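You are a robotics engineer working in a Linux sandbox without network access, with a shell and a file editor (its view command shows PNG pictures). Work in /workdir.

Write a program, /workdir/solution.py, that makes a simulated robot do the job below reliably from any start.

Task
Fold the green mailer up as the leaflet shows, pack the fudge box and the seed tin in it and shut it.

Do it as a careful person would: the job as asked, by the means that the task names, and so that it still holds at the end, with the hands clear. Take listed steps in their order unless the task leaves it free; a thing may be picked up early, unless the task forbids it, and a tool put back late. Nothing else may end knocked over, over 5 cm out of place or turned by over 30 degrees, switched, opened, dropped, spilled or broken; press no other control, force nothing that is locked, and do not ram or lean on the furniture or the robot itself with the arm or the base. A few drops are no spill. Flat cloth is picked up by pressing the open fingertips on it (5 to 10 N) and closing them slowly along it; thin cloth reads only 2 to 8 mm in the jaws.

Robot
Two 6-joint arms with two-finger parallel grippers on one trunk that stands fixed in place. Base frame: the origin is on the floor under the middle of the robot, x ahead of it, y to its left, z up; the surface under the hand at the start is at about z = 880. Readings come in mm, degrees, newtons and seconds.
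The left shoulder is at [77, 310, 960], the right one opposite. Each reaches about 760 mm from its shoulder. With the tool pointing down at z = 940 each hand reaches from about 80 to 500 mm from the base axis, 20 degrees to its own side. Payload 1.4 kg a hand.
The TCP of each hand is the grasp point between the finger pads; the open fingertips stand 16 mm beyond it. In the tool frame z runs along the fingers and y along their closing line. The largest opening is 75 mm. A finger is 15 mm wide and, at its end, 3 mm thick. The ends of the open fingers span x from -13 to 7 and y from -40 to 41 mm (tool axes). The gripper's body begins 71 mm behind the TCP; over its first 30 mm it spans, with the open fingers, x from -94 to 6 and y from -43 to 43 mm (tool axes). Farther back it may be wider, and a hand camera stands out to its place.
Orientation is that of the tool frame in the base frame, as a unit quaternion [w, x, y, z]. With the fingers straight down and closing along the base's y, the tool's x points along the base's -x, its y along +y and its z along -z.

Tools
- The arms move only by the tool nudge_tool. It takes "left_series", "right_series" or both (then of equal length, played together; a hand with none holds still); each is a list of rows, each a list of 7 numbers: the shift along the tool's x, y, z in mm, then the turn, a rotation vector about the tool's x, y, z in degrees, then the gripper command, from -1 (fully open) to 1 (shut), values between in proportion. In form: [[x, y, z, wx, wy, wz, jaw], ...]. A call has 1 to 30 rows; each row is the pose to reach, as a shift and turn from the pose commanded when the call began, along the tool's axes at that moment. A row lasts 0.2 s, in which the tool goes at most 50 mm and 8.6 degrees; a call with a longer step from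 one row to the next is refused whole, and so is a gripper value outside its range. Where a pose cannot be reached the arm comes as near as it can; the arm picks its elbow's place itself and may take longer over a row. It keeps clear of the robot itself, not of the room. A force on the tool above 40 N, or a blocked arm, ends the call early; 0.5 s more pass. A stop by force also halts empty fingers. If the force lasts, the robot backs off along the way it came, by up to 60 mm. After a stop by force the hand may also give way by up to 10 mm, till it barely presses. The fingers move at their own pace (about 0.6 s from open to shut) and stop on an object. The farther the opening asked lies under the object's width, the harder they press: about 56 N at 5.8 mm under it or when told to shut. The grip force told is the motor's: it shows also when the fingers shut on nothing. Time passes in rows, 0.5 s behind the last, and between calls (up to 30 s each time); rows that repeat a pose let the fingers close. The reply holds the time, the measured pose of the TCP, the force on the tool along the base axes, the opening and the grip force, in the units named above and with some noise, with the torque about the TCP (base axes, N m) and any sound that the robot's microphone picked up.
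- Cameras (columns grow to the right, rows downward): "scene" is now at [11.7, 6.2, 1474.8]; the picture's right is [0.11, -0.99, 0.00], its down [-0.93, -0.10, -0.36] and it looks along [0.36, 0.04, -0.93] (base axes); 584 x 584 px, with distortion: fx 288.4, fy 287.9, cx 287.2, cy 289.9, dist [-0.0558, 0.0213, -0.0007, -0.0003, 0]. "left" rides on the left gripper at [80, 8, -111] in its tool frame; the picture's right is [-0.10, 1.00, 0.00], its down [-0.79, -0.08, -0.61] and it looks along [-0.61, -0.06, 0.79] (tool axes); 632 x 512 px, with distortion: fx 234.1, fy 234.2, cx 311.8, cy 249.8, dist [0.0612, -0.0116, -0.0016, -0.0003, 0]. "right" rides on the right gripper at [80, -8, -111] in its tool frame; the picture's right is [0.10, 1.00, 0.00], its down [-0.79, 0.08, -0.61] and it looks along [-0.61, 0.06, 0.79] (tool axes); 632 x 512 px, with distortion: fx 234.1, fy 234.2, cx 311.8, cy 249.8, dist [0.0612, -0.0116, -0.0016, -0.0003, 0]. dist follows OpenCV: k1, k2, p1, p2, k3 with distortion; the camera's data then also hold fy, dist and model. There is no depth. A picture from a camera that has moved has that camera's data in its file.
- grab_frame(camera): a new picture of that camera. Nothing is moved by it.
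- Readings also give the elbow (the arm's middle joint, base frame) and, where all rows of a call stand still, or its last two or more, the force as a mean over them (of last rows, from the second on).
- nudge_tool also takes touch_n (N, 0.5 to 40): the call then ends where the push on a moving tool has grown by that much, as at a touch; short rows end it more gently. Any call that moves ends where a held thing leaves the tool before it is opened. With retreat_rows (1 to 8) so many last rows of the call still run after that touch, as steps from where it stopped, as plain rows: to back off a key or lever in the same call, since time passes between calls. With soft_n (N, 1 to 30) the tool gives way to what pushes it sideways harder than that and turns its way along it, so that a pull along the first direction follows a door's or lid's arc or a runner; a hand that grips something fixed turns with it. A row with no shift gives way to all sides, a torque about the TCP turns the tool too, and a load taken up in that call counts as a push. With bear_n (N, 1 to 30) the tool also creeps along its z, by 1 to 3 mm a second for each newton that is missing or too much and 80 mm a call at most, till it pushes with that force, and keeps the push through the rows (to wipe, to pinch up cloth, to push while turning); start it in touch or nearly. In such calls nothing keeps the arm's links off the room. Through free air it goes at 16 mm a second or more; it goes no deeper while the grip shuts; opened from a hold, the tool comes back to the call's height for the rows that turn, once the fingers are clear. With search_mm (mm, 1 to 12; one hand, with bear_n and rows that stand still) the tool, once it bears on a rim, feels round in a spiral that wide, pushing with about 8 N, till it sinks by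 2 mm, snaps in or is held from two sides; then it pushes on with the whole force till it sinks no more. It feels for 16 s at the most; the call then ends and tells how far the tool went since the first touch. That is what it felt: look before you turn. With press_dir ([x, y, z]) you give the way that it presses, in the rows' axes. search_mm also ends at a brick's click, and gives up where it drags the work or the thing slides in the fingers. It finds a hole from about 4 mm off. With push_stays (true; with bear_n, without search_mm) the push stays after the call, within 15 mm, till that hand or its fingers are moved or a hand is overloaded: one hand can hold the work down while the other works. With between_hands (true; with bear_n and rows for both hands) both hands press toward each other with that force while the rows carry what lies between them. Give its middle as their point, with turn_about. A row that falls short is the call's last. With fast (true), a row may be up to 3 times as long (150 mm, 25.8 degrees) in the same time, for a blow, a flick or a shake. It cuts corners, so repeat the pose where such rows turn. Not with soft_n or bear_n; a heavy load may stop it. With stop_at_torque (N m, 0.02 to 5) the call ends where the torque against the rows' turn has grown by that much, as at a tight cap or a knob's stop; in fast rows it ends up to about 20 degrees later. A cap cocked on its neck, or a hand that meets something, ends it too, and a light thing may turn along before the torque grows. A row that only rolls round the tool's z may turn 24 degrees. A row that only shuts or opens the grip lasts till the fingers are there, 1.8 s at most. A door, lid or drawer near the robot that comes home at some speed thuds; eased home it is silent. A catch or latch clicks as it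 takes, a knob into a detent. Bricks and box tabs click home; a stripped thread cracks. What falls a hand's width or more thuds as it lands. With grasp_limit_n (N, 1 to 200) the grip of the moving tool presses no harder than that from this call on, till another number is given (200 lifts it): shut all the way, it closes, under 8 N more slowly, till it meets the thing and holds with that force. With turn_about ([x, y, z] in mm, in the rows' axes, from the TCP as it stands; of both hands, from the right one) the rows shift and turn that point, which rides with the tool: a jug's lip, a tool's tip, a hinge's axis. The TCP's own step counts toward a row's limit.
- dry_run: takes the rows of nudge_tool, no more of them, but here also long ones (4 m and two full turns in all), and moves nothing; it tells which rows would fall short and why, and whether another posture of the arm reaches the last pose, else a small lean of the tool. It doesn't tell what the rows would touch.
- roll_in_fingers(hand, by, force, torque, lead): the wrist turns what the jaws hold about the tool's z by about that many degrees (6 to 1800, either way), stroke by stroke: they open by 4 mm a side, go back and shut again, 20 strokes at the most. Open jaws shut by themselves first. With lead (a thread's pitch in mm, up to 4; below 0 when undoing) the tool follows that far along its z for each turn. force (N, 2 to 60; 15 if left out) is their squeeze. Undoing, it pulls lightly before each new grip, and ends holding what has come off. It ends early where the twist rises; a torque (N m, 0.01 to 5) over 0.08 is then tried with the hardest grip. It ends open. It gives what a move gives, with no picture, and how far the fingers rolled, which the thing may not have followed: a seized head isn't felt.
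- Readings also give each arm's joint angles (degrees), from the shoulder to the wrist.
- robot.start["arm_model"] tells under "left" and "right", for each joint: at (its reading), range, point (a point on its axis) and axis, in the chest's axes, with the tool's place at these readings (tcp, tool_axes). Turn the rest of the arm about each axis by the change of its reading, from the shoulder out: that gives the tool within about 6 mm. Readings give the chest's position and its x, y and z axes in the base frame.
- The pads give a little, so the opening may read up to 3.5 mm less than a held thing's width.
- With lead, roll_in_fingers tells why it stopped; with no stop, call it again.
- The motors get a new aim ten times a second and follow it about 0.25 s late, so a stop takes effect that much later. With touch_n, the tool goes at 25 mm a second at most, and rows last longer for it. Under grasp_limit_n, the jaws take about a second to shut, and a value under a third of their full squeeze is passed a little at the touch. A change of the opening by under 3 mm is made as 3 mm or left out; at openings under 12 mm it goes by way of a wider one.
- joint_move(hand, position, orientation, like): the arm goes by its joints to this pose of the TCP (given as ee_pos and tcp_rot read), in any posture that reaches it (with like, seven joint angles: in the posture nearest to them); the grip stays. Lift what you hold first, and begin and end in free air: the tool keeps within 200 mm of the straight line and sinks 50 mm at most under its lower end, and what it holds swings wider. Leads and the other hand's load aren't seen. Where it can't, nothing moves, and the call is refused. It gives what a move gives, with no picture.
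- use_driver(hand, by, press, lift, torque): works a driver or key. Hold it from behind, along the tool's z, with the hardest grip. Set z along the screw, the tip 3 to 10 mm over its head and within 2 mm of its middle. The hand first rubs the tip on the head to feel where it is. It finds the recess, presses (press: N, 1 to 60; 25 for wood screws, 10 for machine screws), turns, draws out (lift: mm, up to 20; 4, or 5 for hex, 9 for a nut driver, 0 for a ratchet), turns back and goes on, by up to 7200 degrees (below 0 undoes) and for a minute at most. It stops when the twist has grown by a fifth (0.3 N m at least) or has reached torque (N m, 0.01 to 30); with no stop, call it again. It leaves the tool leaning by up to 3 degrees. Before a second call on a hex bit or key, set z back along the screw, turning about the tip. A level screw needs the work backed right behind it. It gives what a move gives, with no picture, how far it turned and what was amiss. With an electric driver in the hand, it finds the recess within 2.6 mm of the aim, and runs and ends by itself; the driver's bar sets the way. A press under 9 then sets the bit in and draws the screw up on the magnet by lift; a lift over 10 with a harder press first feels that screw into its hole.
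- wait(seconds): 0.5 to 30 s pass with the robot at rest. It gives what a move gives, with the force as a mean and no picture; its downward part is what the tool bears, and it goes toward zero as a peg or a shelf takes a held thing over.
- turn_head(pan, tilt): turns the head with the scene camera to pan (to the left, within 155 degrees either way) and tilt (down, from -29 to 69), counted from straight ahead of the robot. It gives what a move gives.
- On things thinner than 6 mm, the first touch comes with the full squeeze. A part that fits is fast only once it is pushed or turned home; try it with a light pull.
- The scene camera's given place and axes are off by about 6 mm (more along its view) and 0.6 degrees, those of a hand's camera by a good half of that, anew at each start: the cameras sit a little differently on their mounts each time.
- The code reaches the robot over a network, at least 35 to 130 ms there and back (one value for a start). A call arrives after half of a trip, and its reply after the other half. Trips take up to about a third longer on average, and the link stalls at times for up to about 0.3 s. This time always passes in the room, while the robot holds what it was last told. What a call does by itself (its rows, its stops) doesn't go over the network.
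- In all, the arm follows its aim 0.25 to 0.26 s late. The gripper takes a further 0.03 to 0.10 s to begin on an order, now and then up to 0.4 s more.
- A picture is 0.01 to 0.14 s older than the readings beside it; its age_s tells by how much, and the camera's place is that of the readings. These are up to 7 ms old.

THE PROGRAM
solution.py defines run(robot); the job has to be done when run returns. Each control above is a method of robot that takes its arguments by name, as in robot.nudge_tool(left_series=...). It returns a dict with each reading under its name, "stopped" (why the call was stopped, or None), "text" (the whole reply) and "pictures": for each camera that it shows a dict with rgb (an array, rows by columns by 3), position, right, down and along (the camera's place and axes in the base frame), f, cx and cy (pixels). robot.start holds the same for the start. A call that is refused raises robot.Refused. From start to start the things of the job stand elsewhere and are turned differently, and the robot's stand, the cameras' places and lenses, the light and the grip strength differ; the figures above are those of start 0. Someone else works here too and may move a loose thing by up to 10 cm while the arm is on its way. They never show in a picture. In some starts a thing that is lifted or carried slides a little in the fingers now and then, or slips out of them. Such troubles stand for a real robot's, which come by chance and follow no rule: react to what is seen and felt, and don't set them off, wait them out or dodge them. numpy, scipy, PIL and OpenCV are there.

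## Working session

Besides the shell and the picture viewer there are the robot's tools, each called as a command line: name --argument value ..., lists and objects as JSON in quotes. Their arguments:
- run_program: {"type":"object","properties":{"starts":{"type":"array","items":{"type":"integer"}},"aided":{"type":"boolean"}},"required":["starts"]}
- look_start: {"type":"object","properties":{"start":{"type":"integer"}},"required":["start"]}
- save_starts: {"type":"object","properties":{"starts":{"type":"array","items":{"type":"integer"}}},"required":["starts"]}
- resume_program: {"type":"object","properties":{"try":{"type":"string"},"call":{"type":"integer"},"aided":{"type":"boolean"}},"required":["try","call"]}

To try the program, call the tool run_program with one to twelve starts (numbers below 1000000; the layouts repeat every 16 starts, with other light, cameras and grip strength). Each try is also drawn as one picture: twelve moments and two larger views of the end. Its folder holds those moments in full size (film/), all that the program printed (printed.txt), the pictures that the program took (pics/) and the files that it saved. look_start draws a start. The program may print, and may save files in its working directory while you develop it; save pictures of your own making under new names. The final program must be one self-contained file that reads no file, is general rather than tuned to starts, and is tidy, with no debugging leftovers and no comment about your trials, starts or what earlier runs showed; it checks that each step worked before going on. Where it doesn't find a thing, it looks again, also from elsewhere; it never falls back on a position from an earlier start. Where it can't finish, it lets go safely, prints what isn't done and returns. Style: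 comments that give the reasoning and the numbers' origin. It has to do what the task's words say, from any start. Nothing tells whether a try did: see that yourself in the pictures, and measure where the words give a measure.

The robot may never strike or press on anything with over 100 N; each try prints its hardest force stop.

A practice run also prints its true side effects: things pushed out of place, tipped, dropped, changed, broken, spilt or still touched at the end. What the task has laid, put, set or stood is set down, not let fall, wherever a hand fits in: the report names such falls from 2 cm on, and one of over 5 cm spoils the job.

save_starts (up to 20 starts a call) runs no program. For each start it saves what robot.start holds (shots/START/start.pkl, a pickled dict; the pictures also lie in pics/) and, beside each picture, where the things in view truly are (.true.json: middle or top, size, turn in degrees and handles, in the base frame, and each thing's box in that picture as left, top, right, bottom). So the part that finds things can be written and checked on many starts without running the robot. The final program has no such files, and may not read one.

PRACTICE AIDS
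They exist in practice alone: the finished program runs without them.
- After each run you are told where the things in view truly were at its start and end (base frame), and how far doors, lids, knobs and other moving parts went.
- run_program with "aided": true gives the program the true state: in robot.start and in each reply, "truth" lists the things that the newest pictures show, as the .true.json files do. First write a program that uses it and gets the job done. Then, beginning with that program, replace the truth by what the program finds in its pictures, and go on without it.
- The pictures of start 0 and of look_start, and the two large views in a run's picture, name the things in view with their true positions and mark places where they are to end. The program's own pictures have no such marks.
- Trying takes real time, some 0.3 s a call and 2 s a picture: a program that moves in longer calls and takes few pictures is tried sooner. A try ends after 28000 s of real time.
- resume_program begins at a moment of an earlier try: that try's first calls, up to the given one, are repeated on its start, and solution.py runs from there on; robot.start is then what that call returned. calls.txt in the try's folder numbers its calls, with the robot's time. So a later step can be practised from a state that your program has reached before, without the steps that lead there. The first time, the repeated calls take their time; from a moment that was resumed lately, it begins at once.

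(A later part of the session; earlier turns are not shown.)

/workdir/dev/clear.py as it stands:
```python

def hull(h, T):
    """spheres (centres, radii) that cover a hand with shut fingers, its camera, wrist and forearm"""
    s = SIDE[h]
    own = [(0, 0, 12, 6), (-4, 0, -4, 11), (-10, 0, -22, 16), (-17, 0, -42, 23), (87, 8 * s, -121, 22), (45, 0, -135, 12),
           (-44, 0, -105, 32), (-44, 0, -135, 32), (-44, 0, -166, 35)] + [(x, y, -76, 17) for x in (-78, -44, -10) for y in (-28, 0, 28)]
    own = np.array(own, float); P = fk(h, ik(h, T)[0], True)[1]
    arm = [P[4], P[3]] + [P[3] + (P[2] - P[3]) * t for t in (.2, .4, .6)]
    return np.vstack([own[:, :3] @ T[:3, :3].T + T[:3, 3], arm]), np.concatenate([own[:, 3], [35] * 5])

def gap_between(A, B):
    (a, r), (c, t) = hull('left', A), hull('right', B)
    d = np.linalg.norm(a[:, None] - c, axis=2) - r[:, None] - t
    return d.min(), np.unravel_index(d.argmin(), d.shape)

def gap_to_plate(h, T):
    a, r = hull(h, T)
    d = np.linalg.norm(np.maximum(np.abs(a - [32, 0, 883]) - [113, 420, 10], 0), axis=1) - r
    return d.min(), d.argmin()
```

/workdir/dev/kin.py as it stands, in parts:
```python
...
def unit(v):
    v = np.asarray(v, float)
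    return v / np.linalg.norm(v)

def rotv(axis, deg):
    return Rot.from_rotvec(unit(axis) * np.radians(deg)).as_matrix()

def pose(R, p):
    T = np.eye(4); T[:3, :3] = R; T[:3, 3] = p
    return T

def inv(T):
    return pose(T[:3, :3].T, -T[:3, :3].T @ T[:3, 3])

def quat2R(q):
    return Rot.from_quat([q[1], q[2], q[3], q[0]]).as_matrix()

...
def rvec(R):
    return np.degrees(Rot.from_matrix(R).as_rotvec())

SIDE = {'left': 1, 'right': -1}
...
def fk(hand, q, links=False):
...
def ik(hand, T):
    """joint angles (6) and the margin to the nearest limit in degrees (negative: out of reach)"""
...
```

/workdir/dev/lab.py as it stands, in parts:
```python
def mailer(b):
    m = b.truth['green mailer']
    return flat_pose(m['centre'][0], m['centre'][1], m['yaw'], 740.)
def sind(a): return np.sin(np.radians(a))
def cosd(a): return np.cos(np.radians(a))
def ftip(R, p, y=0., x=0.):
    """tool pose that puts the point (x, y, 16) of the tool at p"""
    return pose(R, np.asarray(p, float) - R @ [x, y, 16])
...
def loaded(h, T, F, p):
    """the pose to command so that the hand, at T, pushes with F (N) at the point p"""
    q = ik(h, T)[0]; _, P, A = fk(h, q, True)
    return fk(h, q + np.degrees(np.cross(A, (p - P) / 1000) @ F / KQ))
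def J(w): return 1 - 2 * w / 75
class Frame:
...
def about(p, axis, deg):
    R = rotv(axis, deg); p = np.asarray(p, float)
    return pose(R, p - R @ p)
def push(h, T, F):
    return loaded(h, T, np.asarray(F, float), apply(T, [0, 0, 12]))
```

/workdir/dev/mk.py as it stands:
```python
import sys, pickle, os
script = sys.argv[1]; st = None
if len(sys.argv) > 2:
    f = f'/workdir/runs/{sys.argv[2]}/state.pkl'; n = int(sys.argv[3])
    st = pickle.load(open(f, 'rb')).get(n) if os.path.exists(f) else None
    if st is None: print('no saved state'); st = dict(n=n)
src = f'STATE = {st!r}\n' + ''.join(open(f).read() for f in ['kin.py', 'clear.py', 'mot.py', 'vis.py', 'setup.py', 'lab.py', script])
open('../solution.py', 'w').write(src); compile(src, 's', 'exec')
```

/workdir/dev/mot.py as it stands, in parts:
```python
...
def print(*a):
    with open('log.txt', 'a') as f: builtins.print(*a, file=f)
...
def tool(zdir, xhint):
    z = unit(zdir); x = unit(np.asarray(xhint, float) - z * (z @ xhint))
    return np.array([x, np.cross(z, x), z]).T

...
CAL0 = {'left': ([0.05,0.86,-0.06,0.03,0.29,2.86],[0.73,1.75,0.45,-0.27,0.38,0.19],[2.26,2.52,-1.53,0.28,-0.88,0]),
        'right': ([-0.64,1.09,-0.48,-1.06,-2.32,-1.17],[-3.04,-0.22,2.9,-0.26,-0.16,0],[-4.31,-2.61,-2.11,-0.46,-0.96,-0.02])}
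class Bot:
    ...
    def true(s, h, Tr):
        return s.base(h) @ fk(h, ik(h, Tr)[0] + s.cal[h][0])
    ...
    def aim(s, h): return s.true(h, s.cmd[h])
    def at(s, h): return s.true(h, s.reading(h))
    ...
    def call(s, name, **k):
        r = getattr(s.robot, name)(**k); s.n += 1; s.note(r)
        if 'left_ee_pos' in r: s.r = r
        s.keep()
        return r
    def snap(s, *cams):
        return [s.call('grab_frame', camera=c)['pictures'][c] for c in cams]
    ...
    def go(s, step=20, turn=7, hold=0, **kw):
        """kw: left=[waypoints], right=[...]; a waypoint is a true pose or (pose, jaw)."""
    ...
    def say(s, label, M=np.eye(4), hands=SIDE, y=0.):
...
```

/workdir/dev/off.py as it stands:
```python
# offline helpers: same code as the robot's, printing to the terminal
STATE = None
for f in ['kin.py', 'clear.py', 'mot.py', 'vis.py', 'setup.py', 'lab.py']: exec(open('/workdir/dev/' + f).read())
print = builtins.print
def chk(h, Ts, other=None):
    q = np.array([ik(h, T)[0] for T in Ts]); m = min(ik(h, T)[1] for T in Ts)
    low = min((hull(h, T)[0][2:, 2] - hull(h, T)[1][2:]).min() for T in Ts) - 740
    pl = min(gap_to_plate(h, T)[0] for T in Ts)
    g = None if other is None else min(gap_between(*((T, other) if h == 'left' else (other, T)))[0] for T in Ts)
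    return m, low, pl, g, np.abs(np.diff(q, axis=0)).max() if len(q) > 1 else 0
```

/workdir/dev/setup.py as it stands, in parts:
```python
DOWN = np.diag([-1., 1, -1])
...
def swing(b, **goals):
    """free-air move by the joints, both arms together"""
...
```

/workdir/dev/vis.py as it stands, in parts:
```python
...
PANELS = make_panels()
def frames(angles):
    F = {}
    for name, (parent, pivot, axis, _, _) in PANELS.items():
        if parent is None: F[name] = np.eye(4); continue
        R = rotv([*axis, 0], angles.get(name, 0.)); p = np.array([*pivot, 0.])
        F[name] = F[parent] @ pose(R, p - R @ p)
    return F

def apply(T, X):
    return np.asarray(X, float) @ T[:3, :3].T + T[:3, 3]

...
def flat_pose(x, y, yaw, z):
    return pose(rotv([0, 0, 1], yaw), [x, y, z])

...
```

View /workdir/v/a.png

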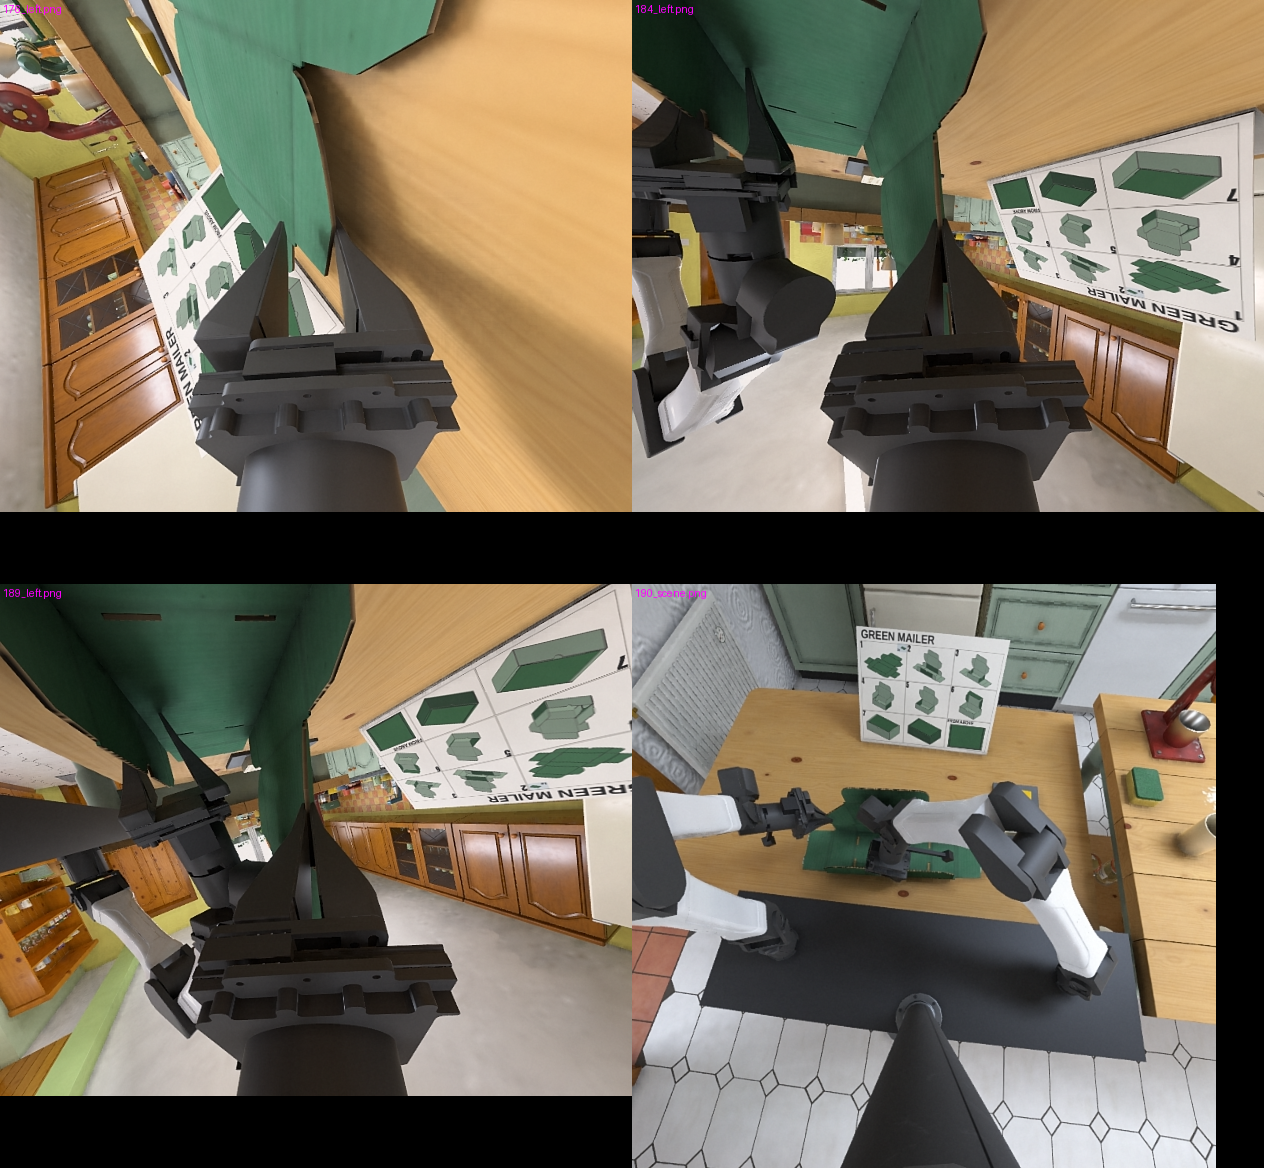

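View /workdir/runs/022_start0/film.png

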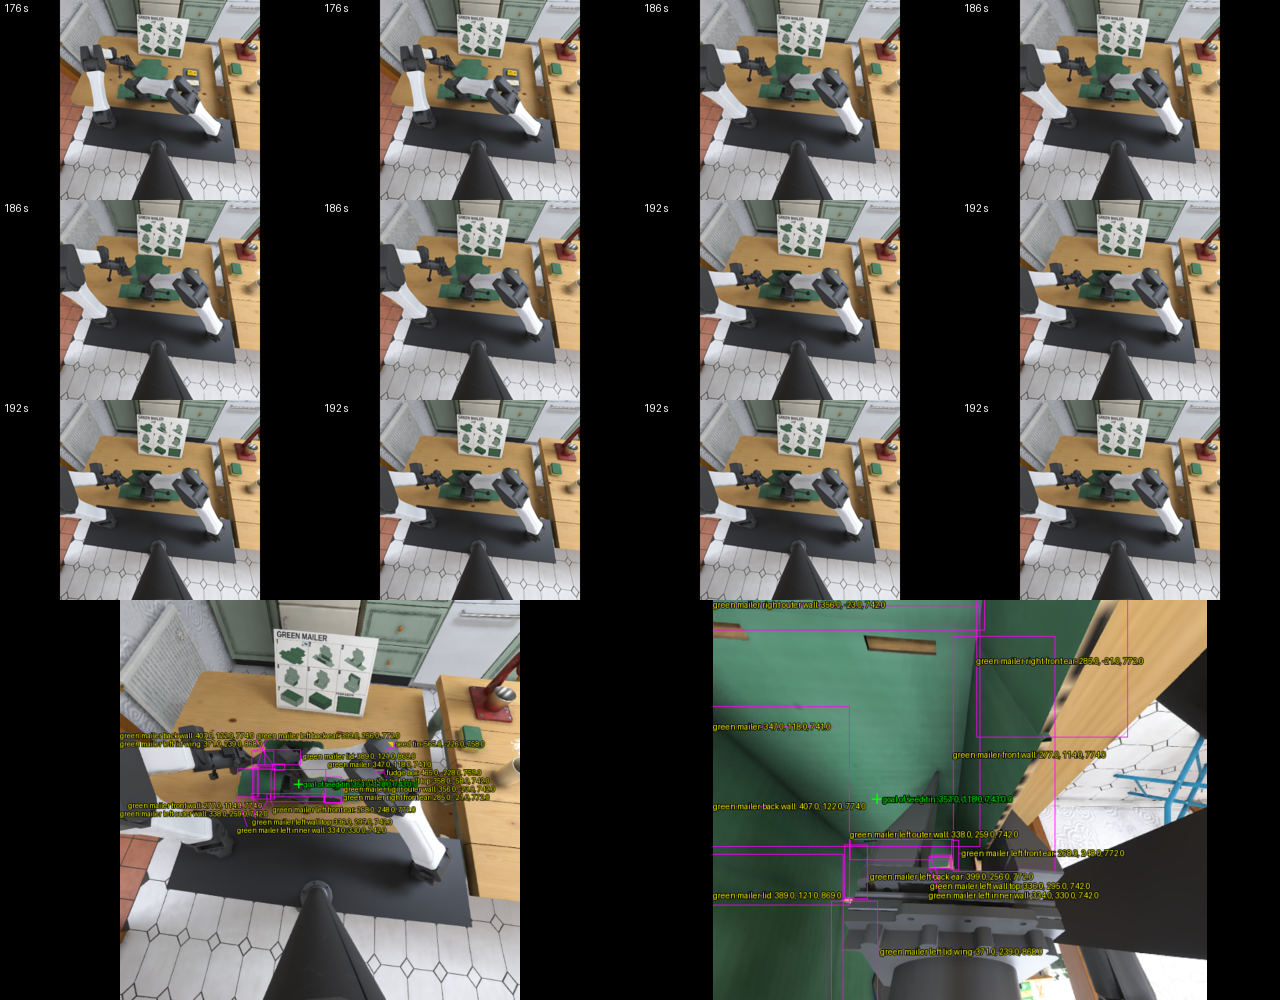

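```bash
cd /workdir/dev; cat > e18.py <<'EOF'

def run(robot):
    b = Bot(robot); M = mailer(b); W = Frame(M)
    def fork(a, l, phi, off=0., w=25, u=-122): return M @ frames({'back': a, 'lid': l, 'wing L': w})['wing L'] @ ftip(tool([cosd(phi), sind(phi), 0], -V), [u, 212, off])
    for a, l, F in ((95, -15, [0, -6, 0]), (100, -30, [0, -7, -2]), (120, -50, [0, -6, -6]), (138, -65, [0, -4, -10])):
        b.go(left=[push('left', fork(a, l, -28), M[:3, :3] @ F)], step=15); b.say(f'drive {a} {l}', M); print(b.r['left_ft_torque'], rvec(inv(b.aim('left'))[:3,:3] @ b.at('left')[:3,:3]))
    b.snap('left')
    b.call('wait', seconds=4); b.say('held', M, ['left'])
    b.go(left=[fork(110, -40, -28), fork(85, -20, -28)], step=15); b.say('back', M, ['left'])
    b.go(left=[(fork(85, -20, -28), -1)], hold=2); b.say('open', M, ['left'])
    b.snap('left')
EOF
python3 mk.py e18.py 022_start0 145
```

```text
(no output)
```

resume_program --try "022_start0" --call 145 --aided true

```text
start 0: the program ran to its end; ended at 202 s after 9 calls; force stops 0; side effects: gift box is still touched; gift box left dust is still touched; picture: runs/023_start0/film.png
truly, at the start (base frame, mm): green mailer middle [352.0, 92.0, 741.0], turned -76.0 degrees; fudge box middle [465.0, -228.0, 759.0], turned 94.0 degrees; green mailer inside top [356.0, 93.0, 743.0], turned -76.0 degrees; seed tin middle [565.0, -226.0, 758.0], turned 87.0 degrees; coffee bean beaker middle [390.0, -600.0, 920.0], turned 90.0 degrees; sponge middle [535.0, -505.0, 896.0]; green mailer left inner wall middle [299.0, 298.0, 741.0], turned to 0.0 degrees (shut 90.0, open 0.0); green mailer left wall top middle [308.0, 263.0, 741.0], turned to 0.0 degrees (shut 90.0, open 0.0); green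 mailer left outer wall middle [317.0, 229.0, 741.0], turned to 0.0 degrees (shut 90.0, open 0.0); green mailer left back ear middle [413.0, 247.0, 741.0], turned to 0.0 degrees (shut 90.0, open 0.0); green mailer left front ear middle [224.0, 198.0, 741.0], turned to -0.0 degrees (shut 90.0, open 0.0); green mailer left lid wing middle [513.0, 259.0, 741.0], turned to 0.0 degrees (shut 90.0, open 0.0); gift board middle [515.0, -227.0, 744.0], turned 91.0 degrees
truly, at the end (base frame, mm): green mailer middle [352.0, 115.0, 741.0], turned -89.0 degrees; fudge box middle [465.0, -228.0, 759.0], turned 94.0 degrees; green mailer inside top [356.0, 115.0, 743.0], turned -89.0 degrees; seed tin middle [565.0, -226.0, 758.0], turned 87.0 degrees; green mailer front wall middle [282.0, 114.0, 774.0], turned to 83.3 degrees (shut 90.0, open 0.0); green mailer left lid wing middle [474.0, 235.0, 860.0], turned to 23.4 degrees (shut 90.0, open 0.0); green mailer right front ear middle [283.0, -21.0, 772.0], turned to -0.7 degrees (shut 90.0, open 0.0); green mailer left back ear middle [433.0, 250.0, 768.0], turned to 0.0 degrees (shut 90.0, open 0.0); green mailer right outer wall middle [354.0, -26.0, 742.0], turned to 0.5 degrees (shut 90.0, open 0.0); green mailer back wall middle [435.0, 116.0, 770.0], turned to 59.6 degrees (shut 90.0, open 0.0); green mailer lid middle [483.0, 116.0, 854.0], turned to 1.1 degrees (shut 90.0, open 0.0); green mailer left front ear middle [280.0, 249.0, 772.0], turned to -0.8 degrees (shut 90.0, open 0.0); green mailer right wall top middle [354.0, -62.0, 742.0], turned to 1.1 degrees (shut 90.0, open 0.0); green mailer left outer wall middle [351.0, 256.0, 742.0], turned to 0.4 degrees (shut 90.0, open 0.0); green mailer left wall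 top middle [350.0, 291.0, 742.0], turned to -0.0 degrees (shut 90.0, open 0.0); green mailer tuck flap middle [529.0, 117.0, 936.0], turned to 0.1 degrees (shut 90.0, open 0.0)
truly, parts that move: green mailer left inner wall turns from 90 (shut) to 0 (open) degrees: 0 at the start, 0 to 0 on the way, -0 at the end; green mailer left wall top turns from 90 (shut) to 0 (open) degrees: 0 at the start, 0 to 0 on the way, -0 at the end; green mailer left outer wall turns from 90 (shut) to 0 (open) degrees: 0 at the start, 0 to 0.4 on the way, 0.4 at the end; green mailer left back ear turns from 90 (shut) to 0 (open) degrees: 0 at the start, 0 to 0 on the way, 0 at the end; green mailer left front ear turns from 90 (shut) to 0 (open) degrees: -0 at the start, -0.8 to -0 on the way, -0.8 at the end; green mailer left lid wing turns from 90 (shut) to 0 (open) degrees: 0 at the start, 0 to 38.8 on the way, 23.4 at the end; green mailer front wall turns from 90 (shut) to 0 (open) degrees: 83.4 at the start, 83.3 to 83.4 on the way, 83.3 at the end; green mailer right front ear turns from 90 (shut) to 0 (open) degrees: -0.7 at the start, -0.7 to -0.7 on the way, -0.7 at the end
```

```bash
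cd /workdir/runs; cat $(ls -d 0* | tail -1)/log.txt
```

```text
[146 190.6] drive 95 -15 l:[-128.3   67.6  138. ] d[ 12.9 -19.7   4.3] F[-5  0  0] w2.2 r:[ 25.8 -65.3  -3. ] d[  9.1  -8.  -14.8] F[ 2  0 26] w34.9 M[352, 115, 742] -89.0 0 BW=86.0 FW=83.3 LFE=-0.8 LLW=30.5 LOW=0.4 L=-4.3 RFE=-0.7 ROW=0.5
[-0.29, -0.38, 0.37] [-4.5  1.2  5.2]
[147 191.6] drive 100 -30 l:[-128.3   82.5  137.2] d[  9.7 -30.9   0. ] F[-5  0  4] w2.2 r:[ 25.8 -65.3  -3. ] d[  9.1  -8.  -14.8] F[ 1 -2 27] w34.9 M[352, 115, 741] -89.0 0 BW=80.3 FW=83.3 LFE=-0.8 LLW=29.3 LOW=0.4 L=-5.1 RFE=-0.7 ROW=0.5
[-0.01, -0.52, 0.22] [-4.9 -1.8  8.6]
[148 192.6] drive 120 -50 l:[-128.8   73.6  134.2] d[  4.5 -42.9 -11. ] F[-7  6 14] w2.2 r:[ 25.7 -65.3  -3. ] d[  9.2  -8.  -14.8] F[ 1 -1 28] w34.9 M[352, 115, 741] -89.0 0 BW=81.3 FW=83.3 LFE=-0.8 LLW=29.0 LOW=0.4 L=-1.8 RFE=-0.7 ROW=0.5
[0.09, -0.44, 0.3] [-5.1 -5.3 10.6]
[149 193.5] drive 138 -65 l:[-130.    65.1  127.7] d[ -0.  -51.9 -22.3] F[-8  6 21] w2.2 r:[ 25.7 -65.3  -3. ] d[  9.2  -8.  -14.8] F[ 2 -1 28] w34.9 M[352, 115, 741] -89.0 0 BW=80.0 FW=83.3 LFE=-0.8 LLW=28.2 LOW=0.4 L=6.5 RFE=-0.7 ROW=0.5
[-0.09, -0.51, 0.37] [-4.7 -8.3 12.3]
[151 198.2] held l:[-129.9   64.9  127.6] d[ -0.1 -51.7 -22.2] F[-7  4 21] w2.2 M[352, 115, 741] -89.0 0 BW=80.0 FW=83.3 LFE=-0.8 LLW=28.2 LOW=0.4 L=6.6 RFE=-0.7 ROW=0.5 RWT=1.1
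[152 200.2] back l:[-128.5  104.3  134.8] d[ 8.8 -7.6  7.3] F[-3  0 -1] w2.0 M[352, 115, 742] -89.0 0 BW=69.6 FW=83.3 LFE=-0.8 LLW=28.4 LOW=0.4 L=-0.5 RFE=-0.7 ROW=0.5 RWT=1.1
[153 202.0] open l:[-121.7   98.2  139. ] d[ 2.  -1.5  3.1] F[-1  2  1] w75.0 M[352, 115, 741] -89.0 0 BW=59.6 FW=83.3 LFE=-0.8 LLW=23.4 LOW=0.4 L=1.1 RFE=-0.7 ROW=0.5 RWT=1.1
```

```bash
cd /workdir/dev; cat >> off.py <<'EOF'
def load(run, n=None):
    R = pickle.load(open(f'/workdir/runs/{run}/recs.pkl', 'rb')); return R if n is None else R[n]
class Fake:
    cal = CAL0; base = Bot.base; true = Bot.true; told = Bot.told
def at(r, h): return Fake().true(h, pose(quat2R(r[h + '_tcp_rot']), r[h + '_ee_pos']))
def hand_points(h, T, w=0.):
    """spheres for a hand with opening w: (name, centre, radius)"""
    s = SIDE[h]; L = []
    for sy in (-1, 1):
        for z, xs, t in ((14.5, (4, -5), 1.5), (0, (3, -10), 3), (-20, (1, -19), 5), (-40, (-2, -15, -28), 8), (-58, (-5, -22, -38), 11)):
            L += [('finger', (x, sy * (w / 2 + t), z), t) for x in xs]
    Y = max(43, w / 2 + 25)
    L += [('rack', (x, y, -77), 13) for x in np.linspace(-81, -7, 5) for y in np.linspace(-Y + 13, Y - 13, 5)]
    L += [('body', (-44, 0, z), 31) for z in (-105, -125, -145)] + [('camera', (87, 8 * s, -121), 22)] + [('mount', (x, 0, -135), 10) for x in (0, 20, 40, 60)]
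    P = fk(h, ik(h, T)[0], True)[1]
    return [n for n, _, _ in L] + ['wrist', 'wrist4'] + ['fore'] * 4, np.vstack([apply(T, [p for _, p, _ in L]), P[4], P[3]] + [P[3] + (P[2] - P[3]) * t for t in (.2, .4, .6, .8)]), np.array([r for _, _, r in L] + [45, 50, 35, 35, 35, 35])
def panel_dist(poly, X):
    poly = np.array(poly, np.float32)
    d = np.array([max(0, -cv2.pointPolygonTest(poly, (float(x), float(y)), True)) for x, y, _ in X])
    return np.hypot(d, X[:, 2] - 1.45) - 1.45
def touches(h, T, M, ang, w=0., lim=8, skip=()):
    names, X, r = hand_points(h, T, w); out = {}
    for p, F in frames(ang).items():
        d = panel_dist(PANELS[p][3], apply(inv(M @ F), X)) - r
        for n, x in zip(names, d):
            if x < lim and (n, p) not in skip: out[n + '/' + p] = min(out.get(n + '/' + p, 99), int(round(x)))
    for n, x in zip(names, X[:, 2] - r - 740):
        if x < lim and n != 'finger': out[n + '/table'] = min(out.get(n + '/table', 99), int(x))
    return out
EOF
cat > p2.py <<'EOF'
exec(open('off.py').read())
r = load('022_start0', 147); M = flat_pose(347,118,-86,740)
print(touches('right', at(r,'right'), M, {'front':83,'back':100.4,'lid':.8}, 35, 40))
r = load('022_start0', 146)
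print(touches('right', at(r,'right'), M, {'front':83,'back':103.1,'lid':-4.5}, 35, 40))
for M in (flat_pose(352,115,-89,740), flat_pose(380,80,-90,740)):
  W = Frame(M)
  for p,z,x in (([165,-20,1],[-.6,0,-1],-V),([185,0,1],[-.4,0,-1],-V),([200,0,1],[-.3,0,-1],-V)):
    T = W('right',p,z,x); print(p, np.round(chk('right',[T])[:3]), touches('right',T,M,{'front':83,'back':135,'lid':15},0,15))
  for a,l in ((60,9),(80,10),(100,11),(120,13),(136,15)):
    best=[]
    for tilt in (25,15,0,-15,-30):
      for phi in (0,-15,-30,-45,-60):
        ang={'front':83,'back':a,'lid':l,'wing L':max(tilt,20)}
        T = M @ frames(ang)['lid'] @ about([-97,0,0],V,tilt) @ ftip(tool([cosd(phi),sind(phi),0],-V),[-80,205,15])
        c=chk('left',[T]); t=touches('left',T,M,ang,30,5,skip=[('finger','lid'),('finger','wing L')])
        if c[0]>8 and c[2]>55 and not t: best.append((tilt,phi,int(c[0])))
    print(a,best)
EOF
python3 p2.py
```

```text
{'finger/base': 1, 'finger/front': 4, 'rack/front': 11, 'body/front': 31, 'camera/front': 37, 'wrist/lid': 30, 'wrist/flap': 30, 'wrist4/flap': 21, 'camera/front ear R': 25}
{'finger/base': 1, 'finger/front': 4, 'rack/front': 11, 'body/front': 31, 'camera/front': 37, 'wrist/lid': 32, 'wrist/flap': 32, 'wrist4/flap': 25, 'camera/front ear R': 25}
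[165, -20, 1] [57. 18. 84.] {'finger/outer R': -3, 'finger/top R': 3, 'finger/inner R': 8}
[185, 0, 1] [ 65.  20. 103.] {'finger/outer R': 8, 'finger/top R': 1, 'finger/inner R': -3}
[200, 0, 1] [ 63.  21. 102.] {'finger/inner R': -2}
60 [(25, 0, 15), (25, -30, 35), (15, -30, 31)]
80 [(25, -30, 35), (15, -30, 30), (0, -30, 19)]
100 [(25, -30, 12), (15, -30, 21), (0, -30, 16)]
120 [(0, -30, 9)]
136 []
[165, -20, 1] [ 59.  18. 107.] {'finger/outer R': -3, 'finger/top R': 3, 'finger/inner R': 8}
[185, 0, 1] [ 63.  20. 126.] {'finger/outer R': 8, 'finger/top R': 1, 'finger/inner R': -3}
[200, 0, 1] [ 60.  21. 126.] {'finger/inner R': -2}
60 [(25, 0, 20), (25, -30, 37), (15, 0, 8), (15, -30, 31)]
80 [(25, -30, 38), (15, -30, 32), (0, -15, 13), (0, -30, 28)]
100 [(25, -30, 18), (15, -30, 26), (0, -15, 9), (0, -30, 28)]
120 [(0, -30, 11)]
136 []
```

```bash
cd /workdir/dev; sed -i 's/\[45, 50, 35, 35, 35, 35\]/[45, 70, 38, 38, 38, 38]/' off.py; cat >> off.py <<'EOF'
from scipy.spatial import cKDTree
def panel_cloud(step=4):
    out = {}
    for p, (_, _, _, poly, _) in PANELS.items():
        poly = np.array(poly, np.float32); lo, hi = poly.min(0), poly.max(0)
        g = [(x, y, 1.45) for x in np.linspace(lo[0], hi[0], int((hi[0] - lo[0]) / step) + 2) for y in np.linspace(lo[1], hi[1], int((hi[1] - lo[1]) / step) + 2) if cv2.pointPolygonTest(poly, (float(x), float(y)), True) > -0.5]
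        out[p] = np.array(g)
    return out
CLOUD = panel_cloud()
def arm_pts(h, T):
    q = ik(h, T)[0]; s = SIDE[h]; az = np.radians(-s * q[0]); e = np.array([np.cos(az), np.sin(az), 0])
    P4 = T[:3, 3] - 44 * T[:3, 0] - 166.3 * T[:3, 2]; pitch = q[1] + q[2] + q[3] - 90
    P3 = P4 - 74 * (e * cosd(pitch) - Z * sind(pitch)); P2 = np.array([60, 300 * s, 960]) + e * (20 + 264 * sind(q[1])) + Z * 264 * cosd(q[1])
    return np.array([P4, P3] + [P3 + (P2 - P3) * t for t in (.2, .4, .6, .8)])
_own = {}
def own(h, w):
    if (h, w) not in _own:
        T = pose(DOWN, [350, 300 * SIDE[h], 900]); n, X, r = hand_points(h, T, w); _own[h, w] = (np.array(n), apply(inv(T), X[:-6]), r)
    return _own[h, w]
class Stage:
    def __init__(s, p, ang, free=(), w=0., y=0., other=None, cond=None):
        s.p, s.w, s.y, s.other, s.cond = np.array(p, float), w, y, other, cond; F = frames(ang)
        s.all = cKDTree(np.vstack([apply(F[k], CLOUD[k]) for k in F])); s.rest = cKDTree(np.vstack([apply(F[k], CLOUD[k]) for k in F if k not in free]))
    def parts(s, h, R, M):
        T = M @ ftip(R, s.p, s.y); m = ik(h, T)[1]
        if m < 0: return dict(joint=2 * m - 50)
        n, X, r = own(h, s.w); A = arm_pts(h, T); X = np.vstack([apply(T, X), A]); Xm = apply(inv(M), X); f = n == 'finger'
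        d = np.minimum(s.all.query(Xm[~f])[0] - 1.5, Xm[~f, 2]) - r[~f]; k = d.argmin()
        out = {'joint': 1.5 * m, n[~f][k]: d[k], 'finger': (s.rest.query(Xm[f])[0] - r[f]).min() + 6}
        rr = np.minimum(r, 35)
        out['plate'] = (np.linalg.norm(np.maximum(np.abs(X - [32, 0, 883]) - [113, 420, 10], 0), axis=1) - rr).min() - 45
        if s.other is not None:
            o = 'left' if h == 'right' else 'right'; key = M.tobytes()
            if getattr(s, 'key', None) != key: s.key = key; To = M @ s.other; _, Xo, ro = own(o, 0.); s.Xo = np.vstack([apply(To, Xo), arm_pts(o, To)]); s.ro = np.minimum(ro, 35)
            out['arm'] = (np.linalg.norm(X[:, None] - s.Xo, axis=2) - rr[:, None] - s.ro).min() - 45
        if s.cond: out['cond'] = s.cond(R)
        return out
def score(h, R, stages, Ms, floor=-99):
    best = 99
    for M in Ms:
        for s in stages:
            best = min(best, min(s.parts(h, R, M).values()))
            if best < floor: return best
    return best
def orient(lu, lv, az):
    """tool pointing along (tan lu, tan lv, -1), its x towards the azimuth az (0: +u, 90: +v) before the lean"""
    z = unit([np.tan(np.radians(lu)), np.tan(np.radians(lv)), -1]); ax = np.cross(-Z, z)
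    R = rotv(ax, np.degrees(np.arccos(-z[2]))) if np.linalg.norm(ax) > 1e-9 else np.eye(3)
    return R @ tool(-Z, np.array([cosd(az), sind(az), 0]))
def search(h, stages, Ms, lus=range(-70, 71, 10), lvs=range(-70, 71, 10), azs=range(-180, 180, 15), top=6):
    res = []; floor = -30
    for lu in lus:
        for lv in lvs:
            for az in azs:
                sc = score(h, orient(lu, lv, az), stages, Ms, floor)
                if sc >= floor: res.append((round(sc, 1), lu, lv, az)); floor = max(floor, sc - 8)
    res.sort(reverse=True)
    for r in res[:top]:
        worst = {}
        for M in Ms:
            for i, s in enumerate(stages):
                for k, v in s.parts(h, orient(*r[1:]), M).items():
                    if v < worst.get(k, (99,))[0]: worst[k] = (int(v), i)
        print(r, ' '.join(f'{k}:{v[0]}@{v[1]}' for k, v in worst.items() if v[0] < r[0] + 12))
    return res
MS = [flat_pose(355, 110, -90, 740), flat_pose(355, 160, -90, 740)]
EOF
cat > p3.py <<'EOF'
exec(open('off.py').read())
H = ftip(orient(-22,0,-90), [185,0,1])
for u,v in ((-70,200),(-40,180),(-80,160)):
  st=[]
  for a,l in ((55,2),(80,10),(100,11),(120,13),(136,15)):
    ang={'front':83,'back':a,'lid':l,'wing L':20}
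    st.append(Stage(apply(frames(ang)['lid'],[u,v,-3]),ang,other=H))
  print(u,v); t=time.time(); search('left',st,MS,top=4); print('from 80'); search('left',st[1:],MS,top=3); print(time.time()-t)
EOF
python3 p3.py
```

```text
-70 200
(np.float64(2.9), 30, 0, -60) rack:3@0 finger:2@1
(np.float64(1.8), 30, 10, 15) rack:4@0 finger:1@2
(np.float64(1.8), 20, 10, 0) rack:2@1 finger:1@1
(np.float64(1.1), 30, 30, -15) rack:6@1 finger:1@1
from 80
(np.float64(6.6), 40, -20, 15) joint:7@0 rack:10@0 finger:6@0
(np.float64(6.4), 30, -20, 15) joint:6@0 rack:9@0 finger:6@0
(np.float64(6.2), 30, -10, -75) joint:16@0 rack:17@0 finger:6@0
10.591975450515747
-40 180
(np.float64(-8.3), 0, 0, -90) rack:-8@0 finger:0@0
(np.float64(-10.0), 20, 30, 0) rack:-9@2 finger:-1@2
(np.float64(-10.1), 10, 0, -90) rack:-10@0 finger:-2@0 mount:-3@1
(np.float64(-10.1), 10, -10, -180) rack:-10@0 finger:1@1
from 80
(np.float64(6.0), 50, -10, -90) rack:8@0 finger:6@0
(np.float64(5.9), 40, -10, -90) rack:9@0 finger:5@1
(np.float64(5.9), 30, -10, -90) rack:10@0 finger:5@1 camera:10@1
13.259100675582886
-80 160
(np.float64(2.6), 60, -10, -45) joint:2@0 rack:3@0 finger:2@0
(np.float64(2.4), 70, 10, -45) rack:4@0 finger:2@0
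(np.float64(1.3), 70, 20, -45) rack:1@0 finger:1@0
(np.float64(1.1), 60, -10, -30) joint:6@0 rack:3@0 finger:1@0
from 80
(np.float64(6.6), 50, -20, -30) joint:6@0 rack:12@0 finger:7@0
(np.float64(6.4), 50, -20, -15) joint:9@0 rack:6@0 finger:6@3
(np.float64(6.2), 40, -10, -45) rack:7@0 finger:6@0 camera:18@1
13.6056969165802
```

```bash
cd /workdir/dev; sed -i 's/res.append((round(sc, 1), lu/res.append((int(round(sc)), lu/' off.py; cat > p3.py <<'EOF'
exec(open('off.py').read())
H = ftip(orient(-22,0,-90), [185,0,1]); H0 = ftip(orient(-20,10,0), [40,-30,1])
for u,v in ((-100,200),(-100,175)):
  st=[]
  for a,l,w in ((10,3,45),(25,6,45),(40,8,40),(60,9,35),(80,10,30),(100,11,25),(120,13,25),(136,15,25)):
    ang={'front':83,'back':a,'lid':l,'wing L':w}
    st.append(Stage(apply(frames(ang)['lid'],[u,v,-5]),ang,('lid','wing L'),other=H if a>70 else H0))
  print(u,v); search('left',st,MS,top=4); print('to 60'); search('left',st[:4],MS,top=3); print('from 60'); search('left',st[3:],MS,top=3); print('from 80'); search('left',st[4:],MS,top=3)
EOF
python3 p3.py
```

```text
-100 200
(16, 20, 30, -15) joint:20@7 rack:16@3 finger:25@5 camera:16@6 plate:24@7
(16, 20, 20, 15) joint:16@0 rack:15@3 finger:25@5 camera:19@4
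(15, 50, 20, -45) rack:16@0 plate:14@7
(15, 50, 10, -150) rack:14@3
to 60
(34, 10, 50, -150) rack:34@3 finger:43@3 arm:33@0
(34, 10, 40, -165) rack:34@3 finger:39@3 arm:38@3
(34, 10, 30, -180) rack:33@3 finger:35@3 arm:36@3
from 60
(27, 60, 20, -30) rack:26@2 plate:36@4
(26, 60, 10, -15) joint:27@0 rack:26@2
(25, 60, 10, -30) joint:24@0 rack:30@1
from 80
(30, 60, 10, -30) joint:30@0 rack:30@0
(30, 40, 0, -60) joint:30@0 rack:33@0 finger:41@3
(30, 30, 0, -60) joint:34@0 rack:30@0 finger:32@0
-100 175
(12, 60, 20, -75) rack:11@3 plate:16@7
(10, 50, 20, -45) rack:9@2
(9, 60, 30, -90) rack:8@3 plate:12@7
(9, 60, 10, -105) joint:12@0 rack:8@3
to 60
(27, 10, 50, -135) camera:28@0 finger:28@0 arm:26@0 rack:27@3
(26, 0, 40, -150) rack:28@3 finger:33@0 arm:25@3
(23, 20, 50, -150) camera:31@0 finger:27@0 arm:26@3 rack:22@3
from 60
(30, 60, 10, -45) joint:29@0 rack:30@0
(29, 60, 10, -30) joint:31@0 rack:28@4
(27, 60, 20, -30) rack:26@2
from 80
(34, 60, 10, -45) joint:34@0 rack:33@0 finger:43@3
(33, 60, 10, -60) joint:33@0 rack:35@0 finger:43@3 plate:34@3
(31, 50, 0, -45) joint:30@0 rack:31@0
```

```bash
cd /workdir/dev; cat > p4.py <<'EOF'
exec(open('off.py').read())
for p in ([90,-30,1],[90,-5,1],[98,-45,1],[125,-20,1],[160,-20,1]):
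  st=[Stage(p,{'front':83,'back':a,'lid':l},('base','outer R')) for a,l in ((0,0),(90,10),(110,12),(124,14),(136,15))]
  print(p); search('right',st,MS,top=3)
EOF
python3 p4.py
```

```text
[90, -30, 1]
(-5, -40, -10, -150) rack:-5@3 finger:-1@4
(-6, -60, 40, -120) rack:-6@4 finger:5@0
(-6, -60, 10, -105) rack:-6@4
[90, -5, 1]
(1, -60, 20, -105) rack:0@0 finger:5@4
(-1, -60, 10, -90) rack:0@2 finger:-1@4
(-2, -40, 0, -150) rack:-2@2 finger:2@4 camera:-2@3
[98, -45, 1]
(0, -60, 20, -105) rack:0@0 finger:8@0
(-2, -60, 30, -105) rack:-1@4 finger:1@0
(-2, -60, 20, -90) rack:-2@4
[125, -20, 1]
(14, -50, 10, -105) rack:13@3 finger:22@0
(13, -50, 30, -120) rack:12@0 finger:20@0 plate:14@0
(13, -50, 20, -105) rack:13@4 finger:22@4
[160, -20, 1]
(15, -30, 10, -105) rack:15@3 finger:14@0 plate:19@0
(14, -30, 10, -90) rack:13@3 finger:14@0 plate:22@0
(14, -30, 10, -120) rack:20@3 finger:13@0 plate:22@0
```

```bash
cd /workdir/dev; cat >> lab.py <<'EOF'
def orient(lu, lv, az):
    """tool pointing along (tan lu, tan lv, -1), its x towards the azimuth az (0: +u, 90: +v) before the lean"""
    z = unit([np.tan(np.radians(lu)), np.tan(np.radians(lv)), -1]); ax = np.cross(-Z, z)
    R = rotv(ax, np.degrees(np.arccos(-z[2]))) if np.linalg.norm(ax) > 1e-9 else np.eye(3)
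    return R @ tool(-Z, np.array([cosd(az), sind(az), 0]))
def P(h, M, p, o, F=None, y=0., w=None):
    T = M @ ftip(orient(*o), p, y)
    if F is not None: T = loaded(h, T, M[:3, :3] @ F, apply(M, p))
    return T if w is None else (T, J(w))
def back(T, d, up=0): return pose(np.eye(3), [0, 0, up]) @ T @ pose(np.eye(3), [0, 0, -d])
EOF
cat > e19.py <<'EOF'

def run(robot):
    b = Bot(robot); M = mailer(b); L = lambda *a, **k: P('left', M, *a, **k); R = lambda *a, **k: P('right', M, *a, **k)
    ol, oh = (55, 15, -45), (-30, 10, -105)
    def lid(a, l, u=-100, off=-7, F=0): return L(apply(frames({'back': a, 'lid': l})['lid'], [u, 205, off]), ol, F * np.array([0, -sind(a + l), cosd(a + l)]))
    b.go(left=[back(b.aim('left'), 60)], right=[back(b.at('right'), 0, 90)], step=30)
    swing(b, left=(lid(58, 0, -180, -20), 1), right=(R([170, -20, 70], oh), 1))
    b.go(left=[lid(58, 0, -100, -20)], right=[R([170, -20, 8], oh), R([170, -20, 1], oh, [0, 0, -25])], step=25); b.say('hold', M); b.snap('left')
    for a, l in ((80, 8), (100, 11), (120, 13), (130, 14), (138, 15)):
        b.go(left=[lid(a, l, F=2)], step=30); b.say(f'arc {a}', M, ['left'])
    b.snap('left'); b.call('wait', seconds=4); b.say('held', M)
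    b.go(left=[lid(a, 5) for a in (120, 100, 70)], step=30); b.say('back', M, ['left']); b.snap('left')
EOF
python3 mk.py e19.py 023_start0 153
```

```text
(no output)
```

resume_program --try "023_start0" --call 153 --aided true

```text
start 0: the program ran to its end; ended at 220 s after 13 calls; force stops 0; side effects: gift box right roll is still touched; picture: runs/024_start0/film.png
truly, at the start (base frame, mm): green mailer middle [352.0, 92.0, 741.0], turned -76.0 degrees; fudge box middle [465.0, -228.0, 759.0], turned 94.0 degrees; green mailer inside top [356.0, 93.0, 743.0], turned -76.0 degrees; seed tin middle [565.0, -226.0, 758.0], turned 87.0 degrees; coffee bean beaker middle [390.0, -600.0, 920.0], turned 90.0 degrees; sponge middle [535.0, -505.0, 896.0]; green mailer left inner wall middle [299.0, 298.0, 741.0], turned to 0.0 degrees (shut 90.0, open 0.0); green mailer left wall top middle [308.0, 263.0, 741.0], turned to 0.0 degrees (shut 90.0, open 0.0); green mailer left outer wall middle [317.0, 229.0, 741.0], turned to 0.0 degrees (shut 90.0, open 0.0); green mailer left back ear middle [413.0, 247.0, 741.0], turned to 0.0 degrees (shut 90.0, open 0.0); green mailer left front ear middle [224.0, 198.0, 741.0], turned to -0.0 degrees (shut 90.0, open 0.0); green mailer left lid wing middle [513.0, 259.0, 741.0], turned to 0.0 degrees (shut 90.0, open 0.0); gift board middle [515.0, -227.0, 744.0], turned 91.0 degrees
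truly, at the end (base frame, mm): green mailer middle [349.0, 113.0, 742.0], turned -89.0 degrees; fudge box middle [465.0, -228.0, 759.0], turned 94.0 degrees; green mailer inside top [353.0, 113.0, 743.0], turned -89.0 degrees; seed tin middle [565.0, -226.0, 758.0], turned 87.0 degrees; green mailer right wall top middle [352.0, -64.0, 741.0], turned to -0.1 degrees (shut 90.0, open 0.0); green mailer right inner wall middle [353.0, -99.0, 742.0], turned to 0.5 degrees (shut 90.0, open 0.0); green mailer right outer wall middle [352.0, -28.0, 741.0], turned to -0.0 degrees (shut 90.0, open 0.0); green mailer right front ear middle [281.0, -23.0, 772.0], turned to -0.7 degrees (shut 90.0, open 0.0); green mailer left lid wing middle [516.0, 236.0, 824.0], turned to 17.8 degrees (shut 90.0, open 0.0); green mailer left back ear middle [439.0, 250.0, 760.0], turned to 0.0 degrees (shut 90.0, open 0.0); green mailer right back ear middle [443.0, -20.0, 760.0], turned to 1.1 degrees (shut 90.0, open 0.0); green mailer lid middle [521.0, 116.0, 817.0], turned to -0.0 degrees (shut 90.0, open 0.0); green mailer back wall middle [442.0, 115.0, 761.0], turned to 35.6 degrees (shut 90.0, open 0.0); green mailer tuck flap middle [598.0, 117.0, 872.0], turned to 0.1 degrees (shut 90.0, open 0.0); green mailer left outer wall middle [347.0, 254.0, 742.0], turned to 0.0 degrees (shut 90.0, open 0.0); green mailer left wall top middle [346.0, 290.0, 742.0], turned to -0.0 degrees (shut 90.0, open 0.0)
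truly, parts that move: green mailer left inner wall turns from 90 (shut) to 0 (open) degrees: 0 at the start, 0 to 0 on the way, -0 at the end; green mailer left wall top turns from 90 (shut) to 0 (open) degrees: 0 at the start, 0 to 0 on the way, -0 at the end; green mailer left outer wall turns from 90 (shut) to 0 (open) degrees: 0 at the start, 0 to 0.4 on the way, 0 at the end; green mailer left back ear turns from 90 (shut) to 0 (open) degrees: 0 at the start, 0 to 0 on the way, 0 at the end; green mailer left front ear turns from 90 (shut) to 0 (open) degrees: -0 at the start, -0.8 to -0 on the way, -0.8 at the end; green mailer left lid wing turns from 90 (shut) to 0 (open) degrees: 0 at the start, 0 to 30.5 on the way, 17.8 at the end; green mailer front wall turns from 90 (shut) to 0 (open) degrees: 83.3 at the start, 83.2 to 83.3 on the way, 83.2 at the end; green mailer right front ear turns from 90 (shut) to 0 (open) degrees: -0.7 at the start, -0.7 to -0.7 on the way, -0.7 at the end
```

```bash
cd /workdir/runs; cat $(ls -d 0* | tail -1)/log.txt
```

```text
[156 207.5] hold l:[-100.1  156.2  104.4] d[0.1 0.6 2.4] F[ 1 -2  0] w0.0 r:[182.9 -31.3  -7. ] d[ 28.   -3.8 -22.5] F[ 6 -1 31] w0.0 M[349, 113, 742] -89.0 0 BW=35.6 FW=83.2 LLW=17.8 RBE=1.2 RFE=-0.7 RIW=0.5
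[158 208.8] arc 80 l:[-98.7  82.8 133.5] d[-0.7  1.1  3.2] F[-2  5 -2] w0.0 M[349, 113, 742] -89.0 0 BW=35.6 LFE=-0.8 LLW=17.8 RBE=1.2 RFE=-0.7 RIW=0.5
[159 209.8] arc 100 l:[-98.7  31.  131. ] d[-1.6  0.6  1.6] F[-2  4 -1] w0.0 M[349, 113, 742] -89.0 0 BW=35.6 LFE=-0.8 LLW=17.8 RBE=1.2 RFE=-0.7 RIW=0.5
[160 211.0] arc 120 l:[-99.6 -14.9 110.9] d[-1.5  0.4  0. ] F[ 1 -2  0] w0.0 M[349, 113, 742] -89.0 0 BW=35.6 FW=83.2 LFE=-0.8 RBE=1.1 RFE=-0.7 RIW=0.5
[161 211.8] arc 130 l:[-100.4  -33.3   95. ] d[-1.1 -0.5 -0.6] F[1 0 0] w0.0 M[349, 113, 742] -89.0 0 BW=35.6 FW=83.2 LFE=-0.8 RBE=1.1 RFE=-0.7 RIW=0.5
   gaps arm/plate/joint [294.  50.  34.]
[162 212.6] arc 138 l:[-100.2  -46.3   79.5] d[-1.6 -0.5 -0.9] F[0 0 2] w0.0 M[349, 113, 742] -89.0 0 BW=35.6 FW=83.2 LFE=-0.8 RBE=1.1 RFE=-0.7 RIW=0.5
[164 217.3] held l:[-100.1  -46.6   79.4] d[-1.7 -0.2 -0.8] F[ 1 -1  1] w0.0 r:[182.6 -31.   -6.9] d[ 28.3  -4.1 -22.7] F[ 6 -1 31] w0.0 M[349, 113, 742] -89.0 0 BW=35.6 FW=83.2 LFE=-0.8 RBE=1.1 RFE=-0.7 RIW=0.5
[165 219.5] back l:[-101.8  114.4  127.8] d[1.8 0.1 2.4] F[ 1 -4  1] w0.0 M[349, 113, 742] -89.0 0 BW=35.6 LLW=17.8 RBE=1.1 RFE=-0.7 RIW=0.5
```

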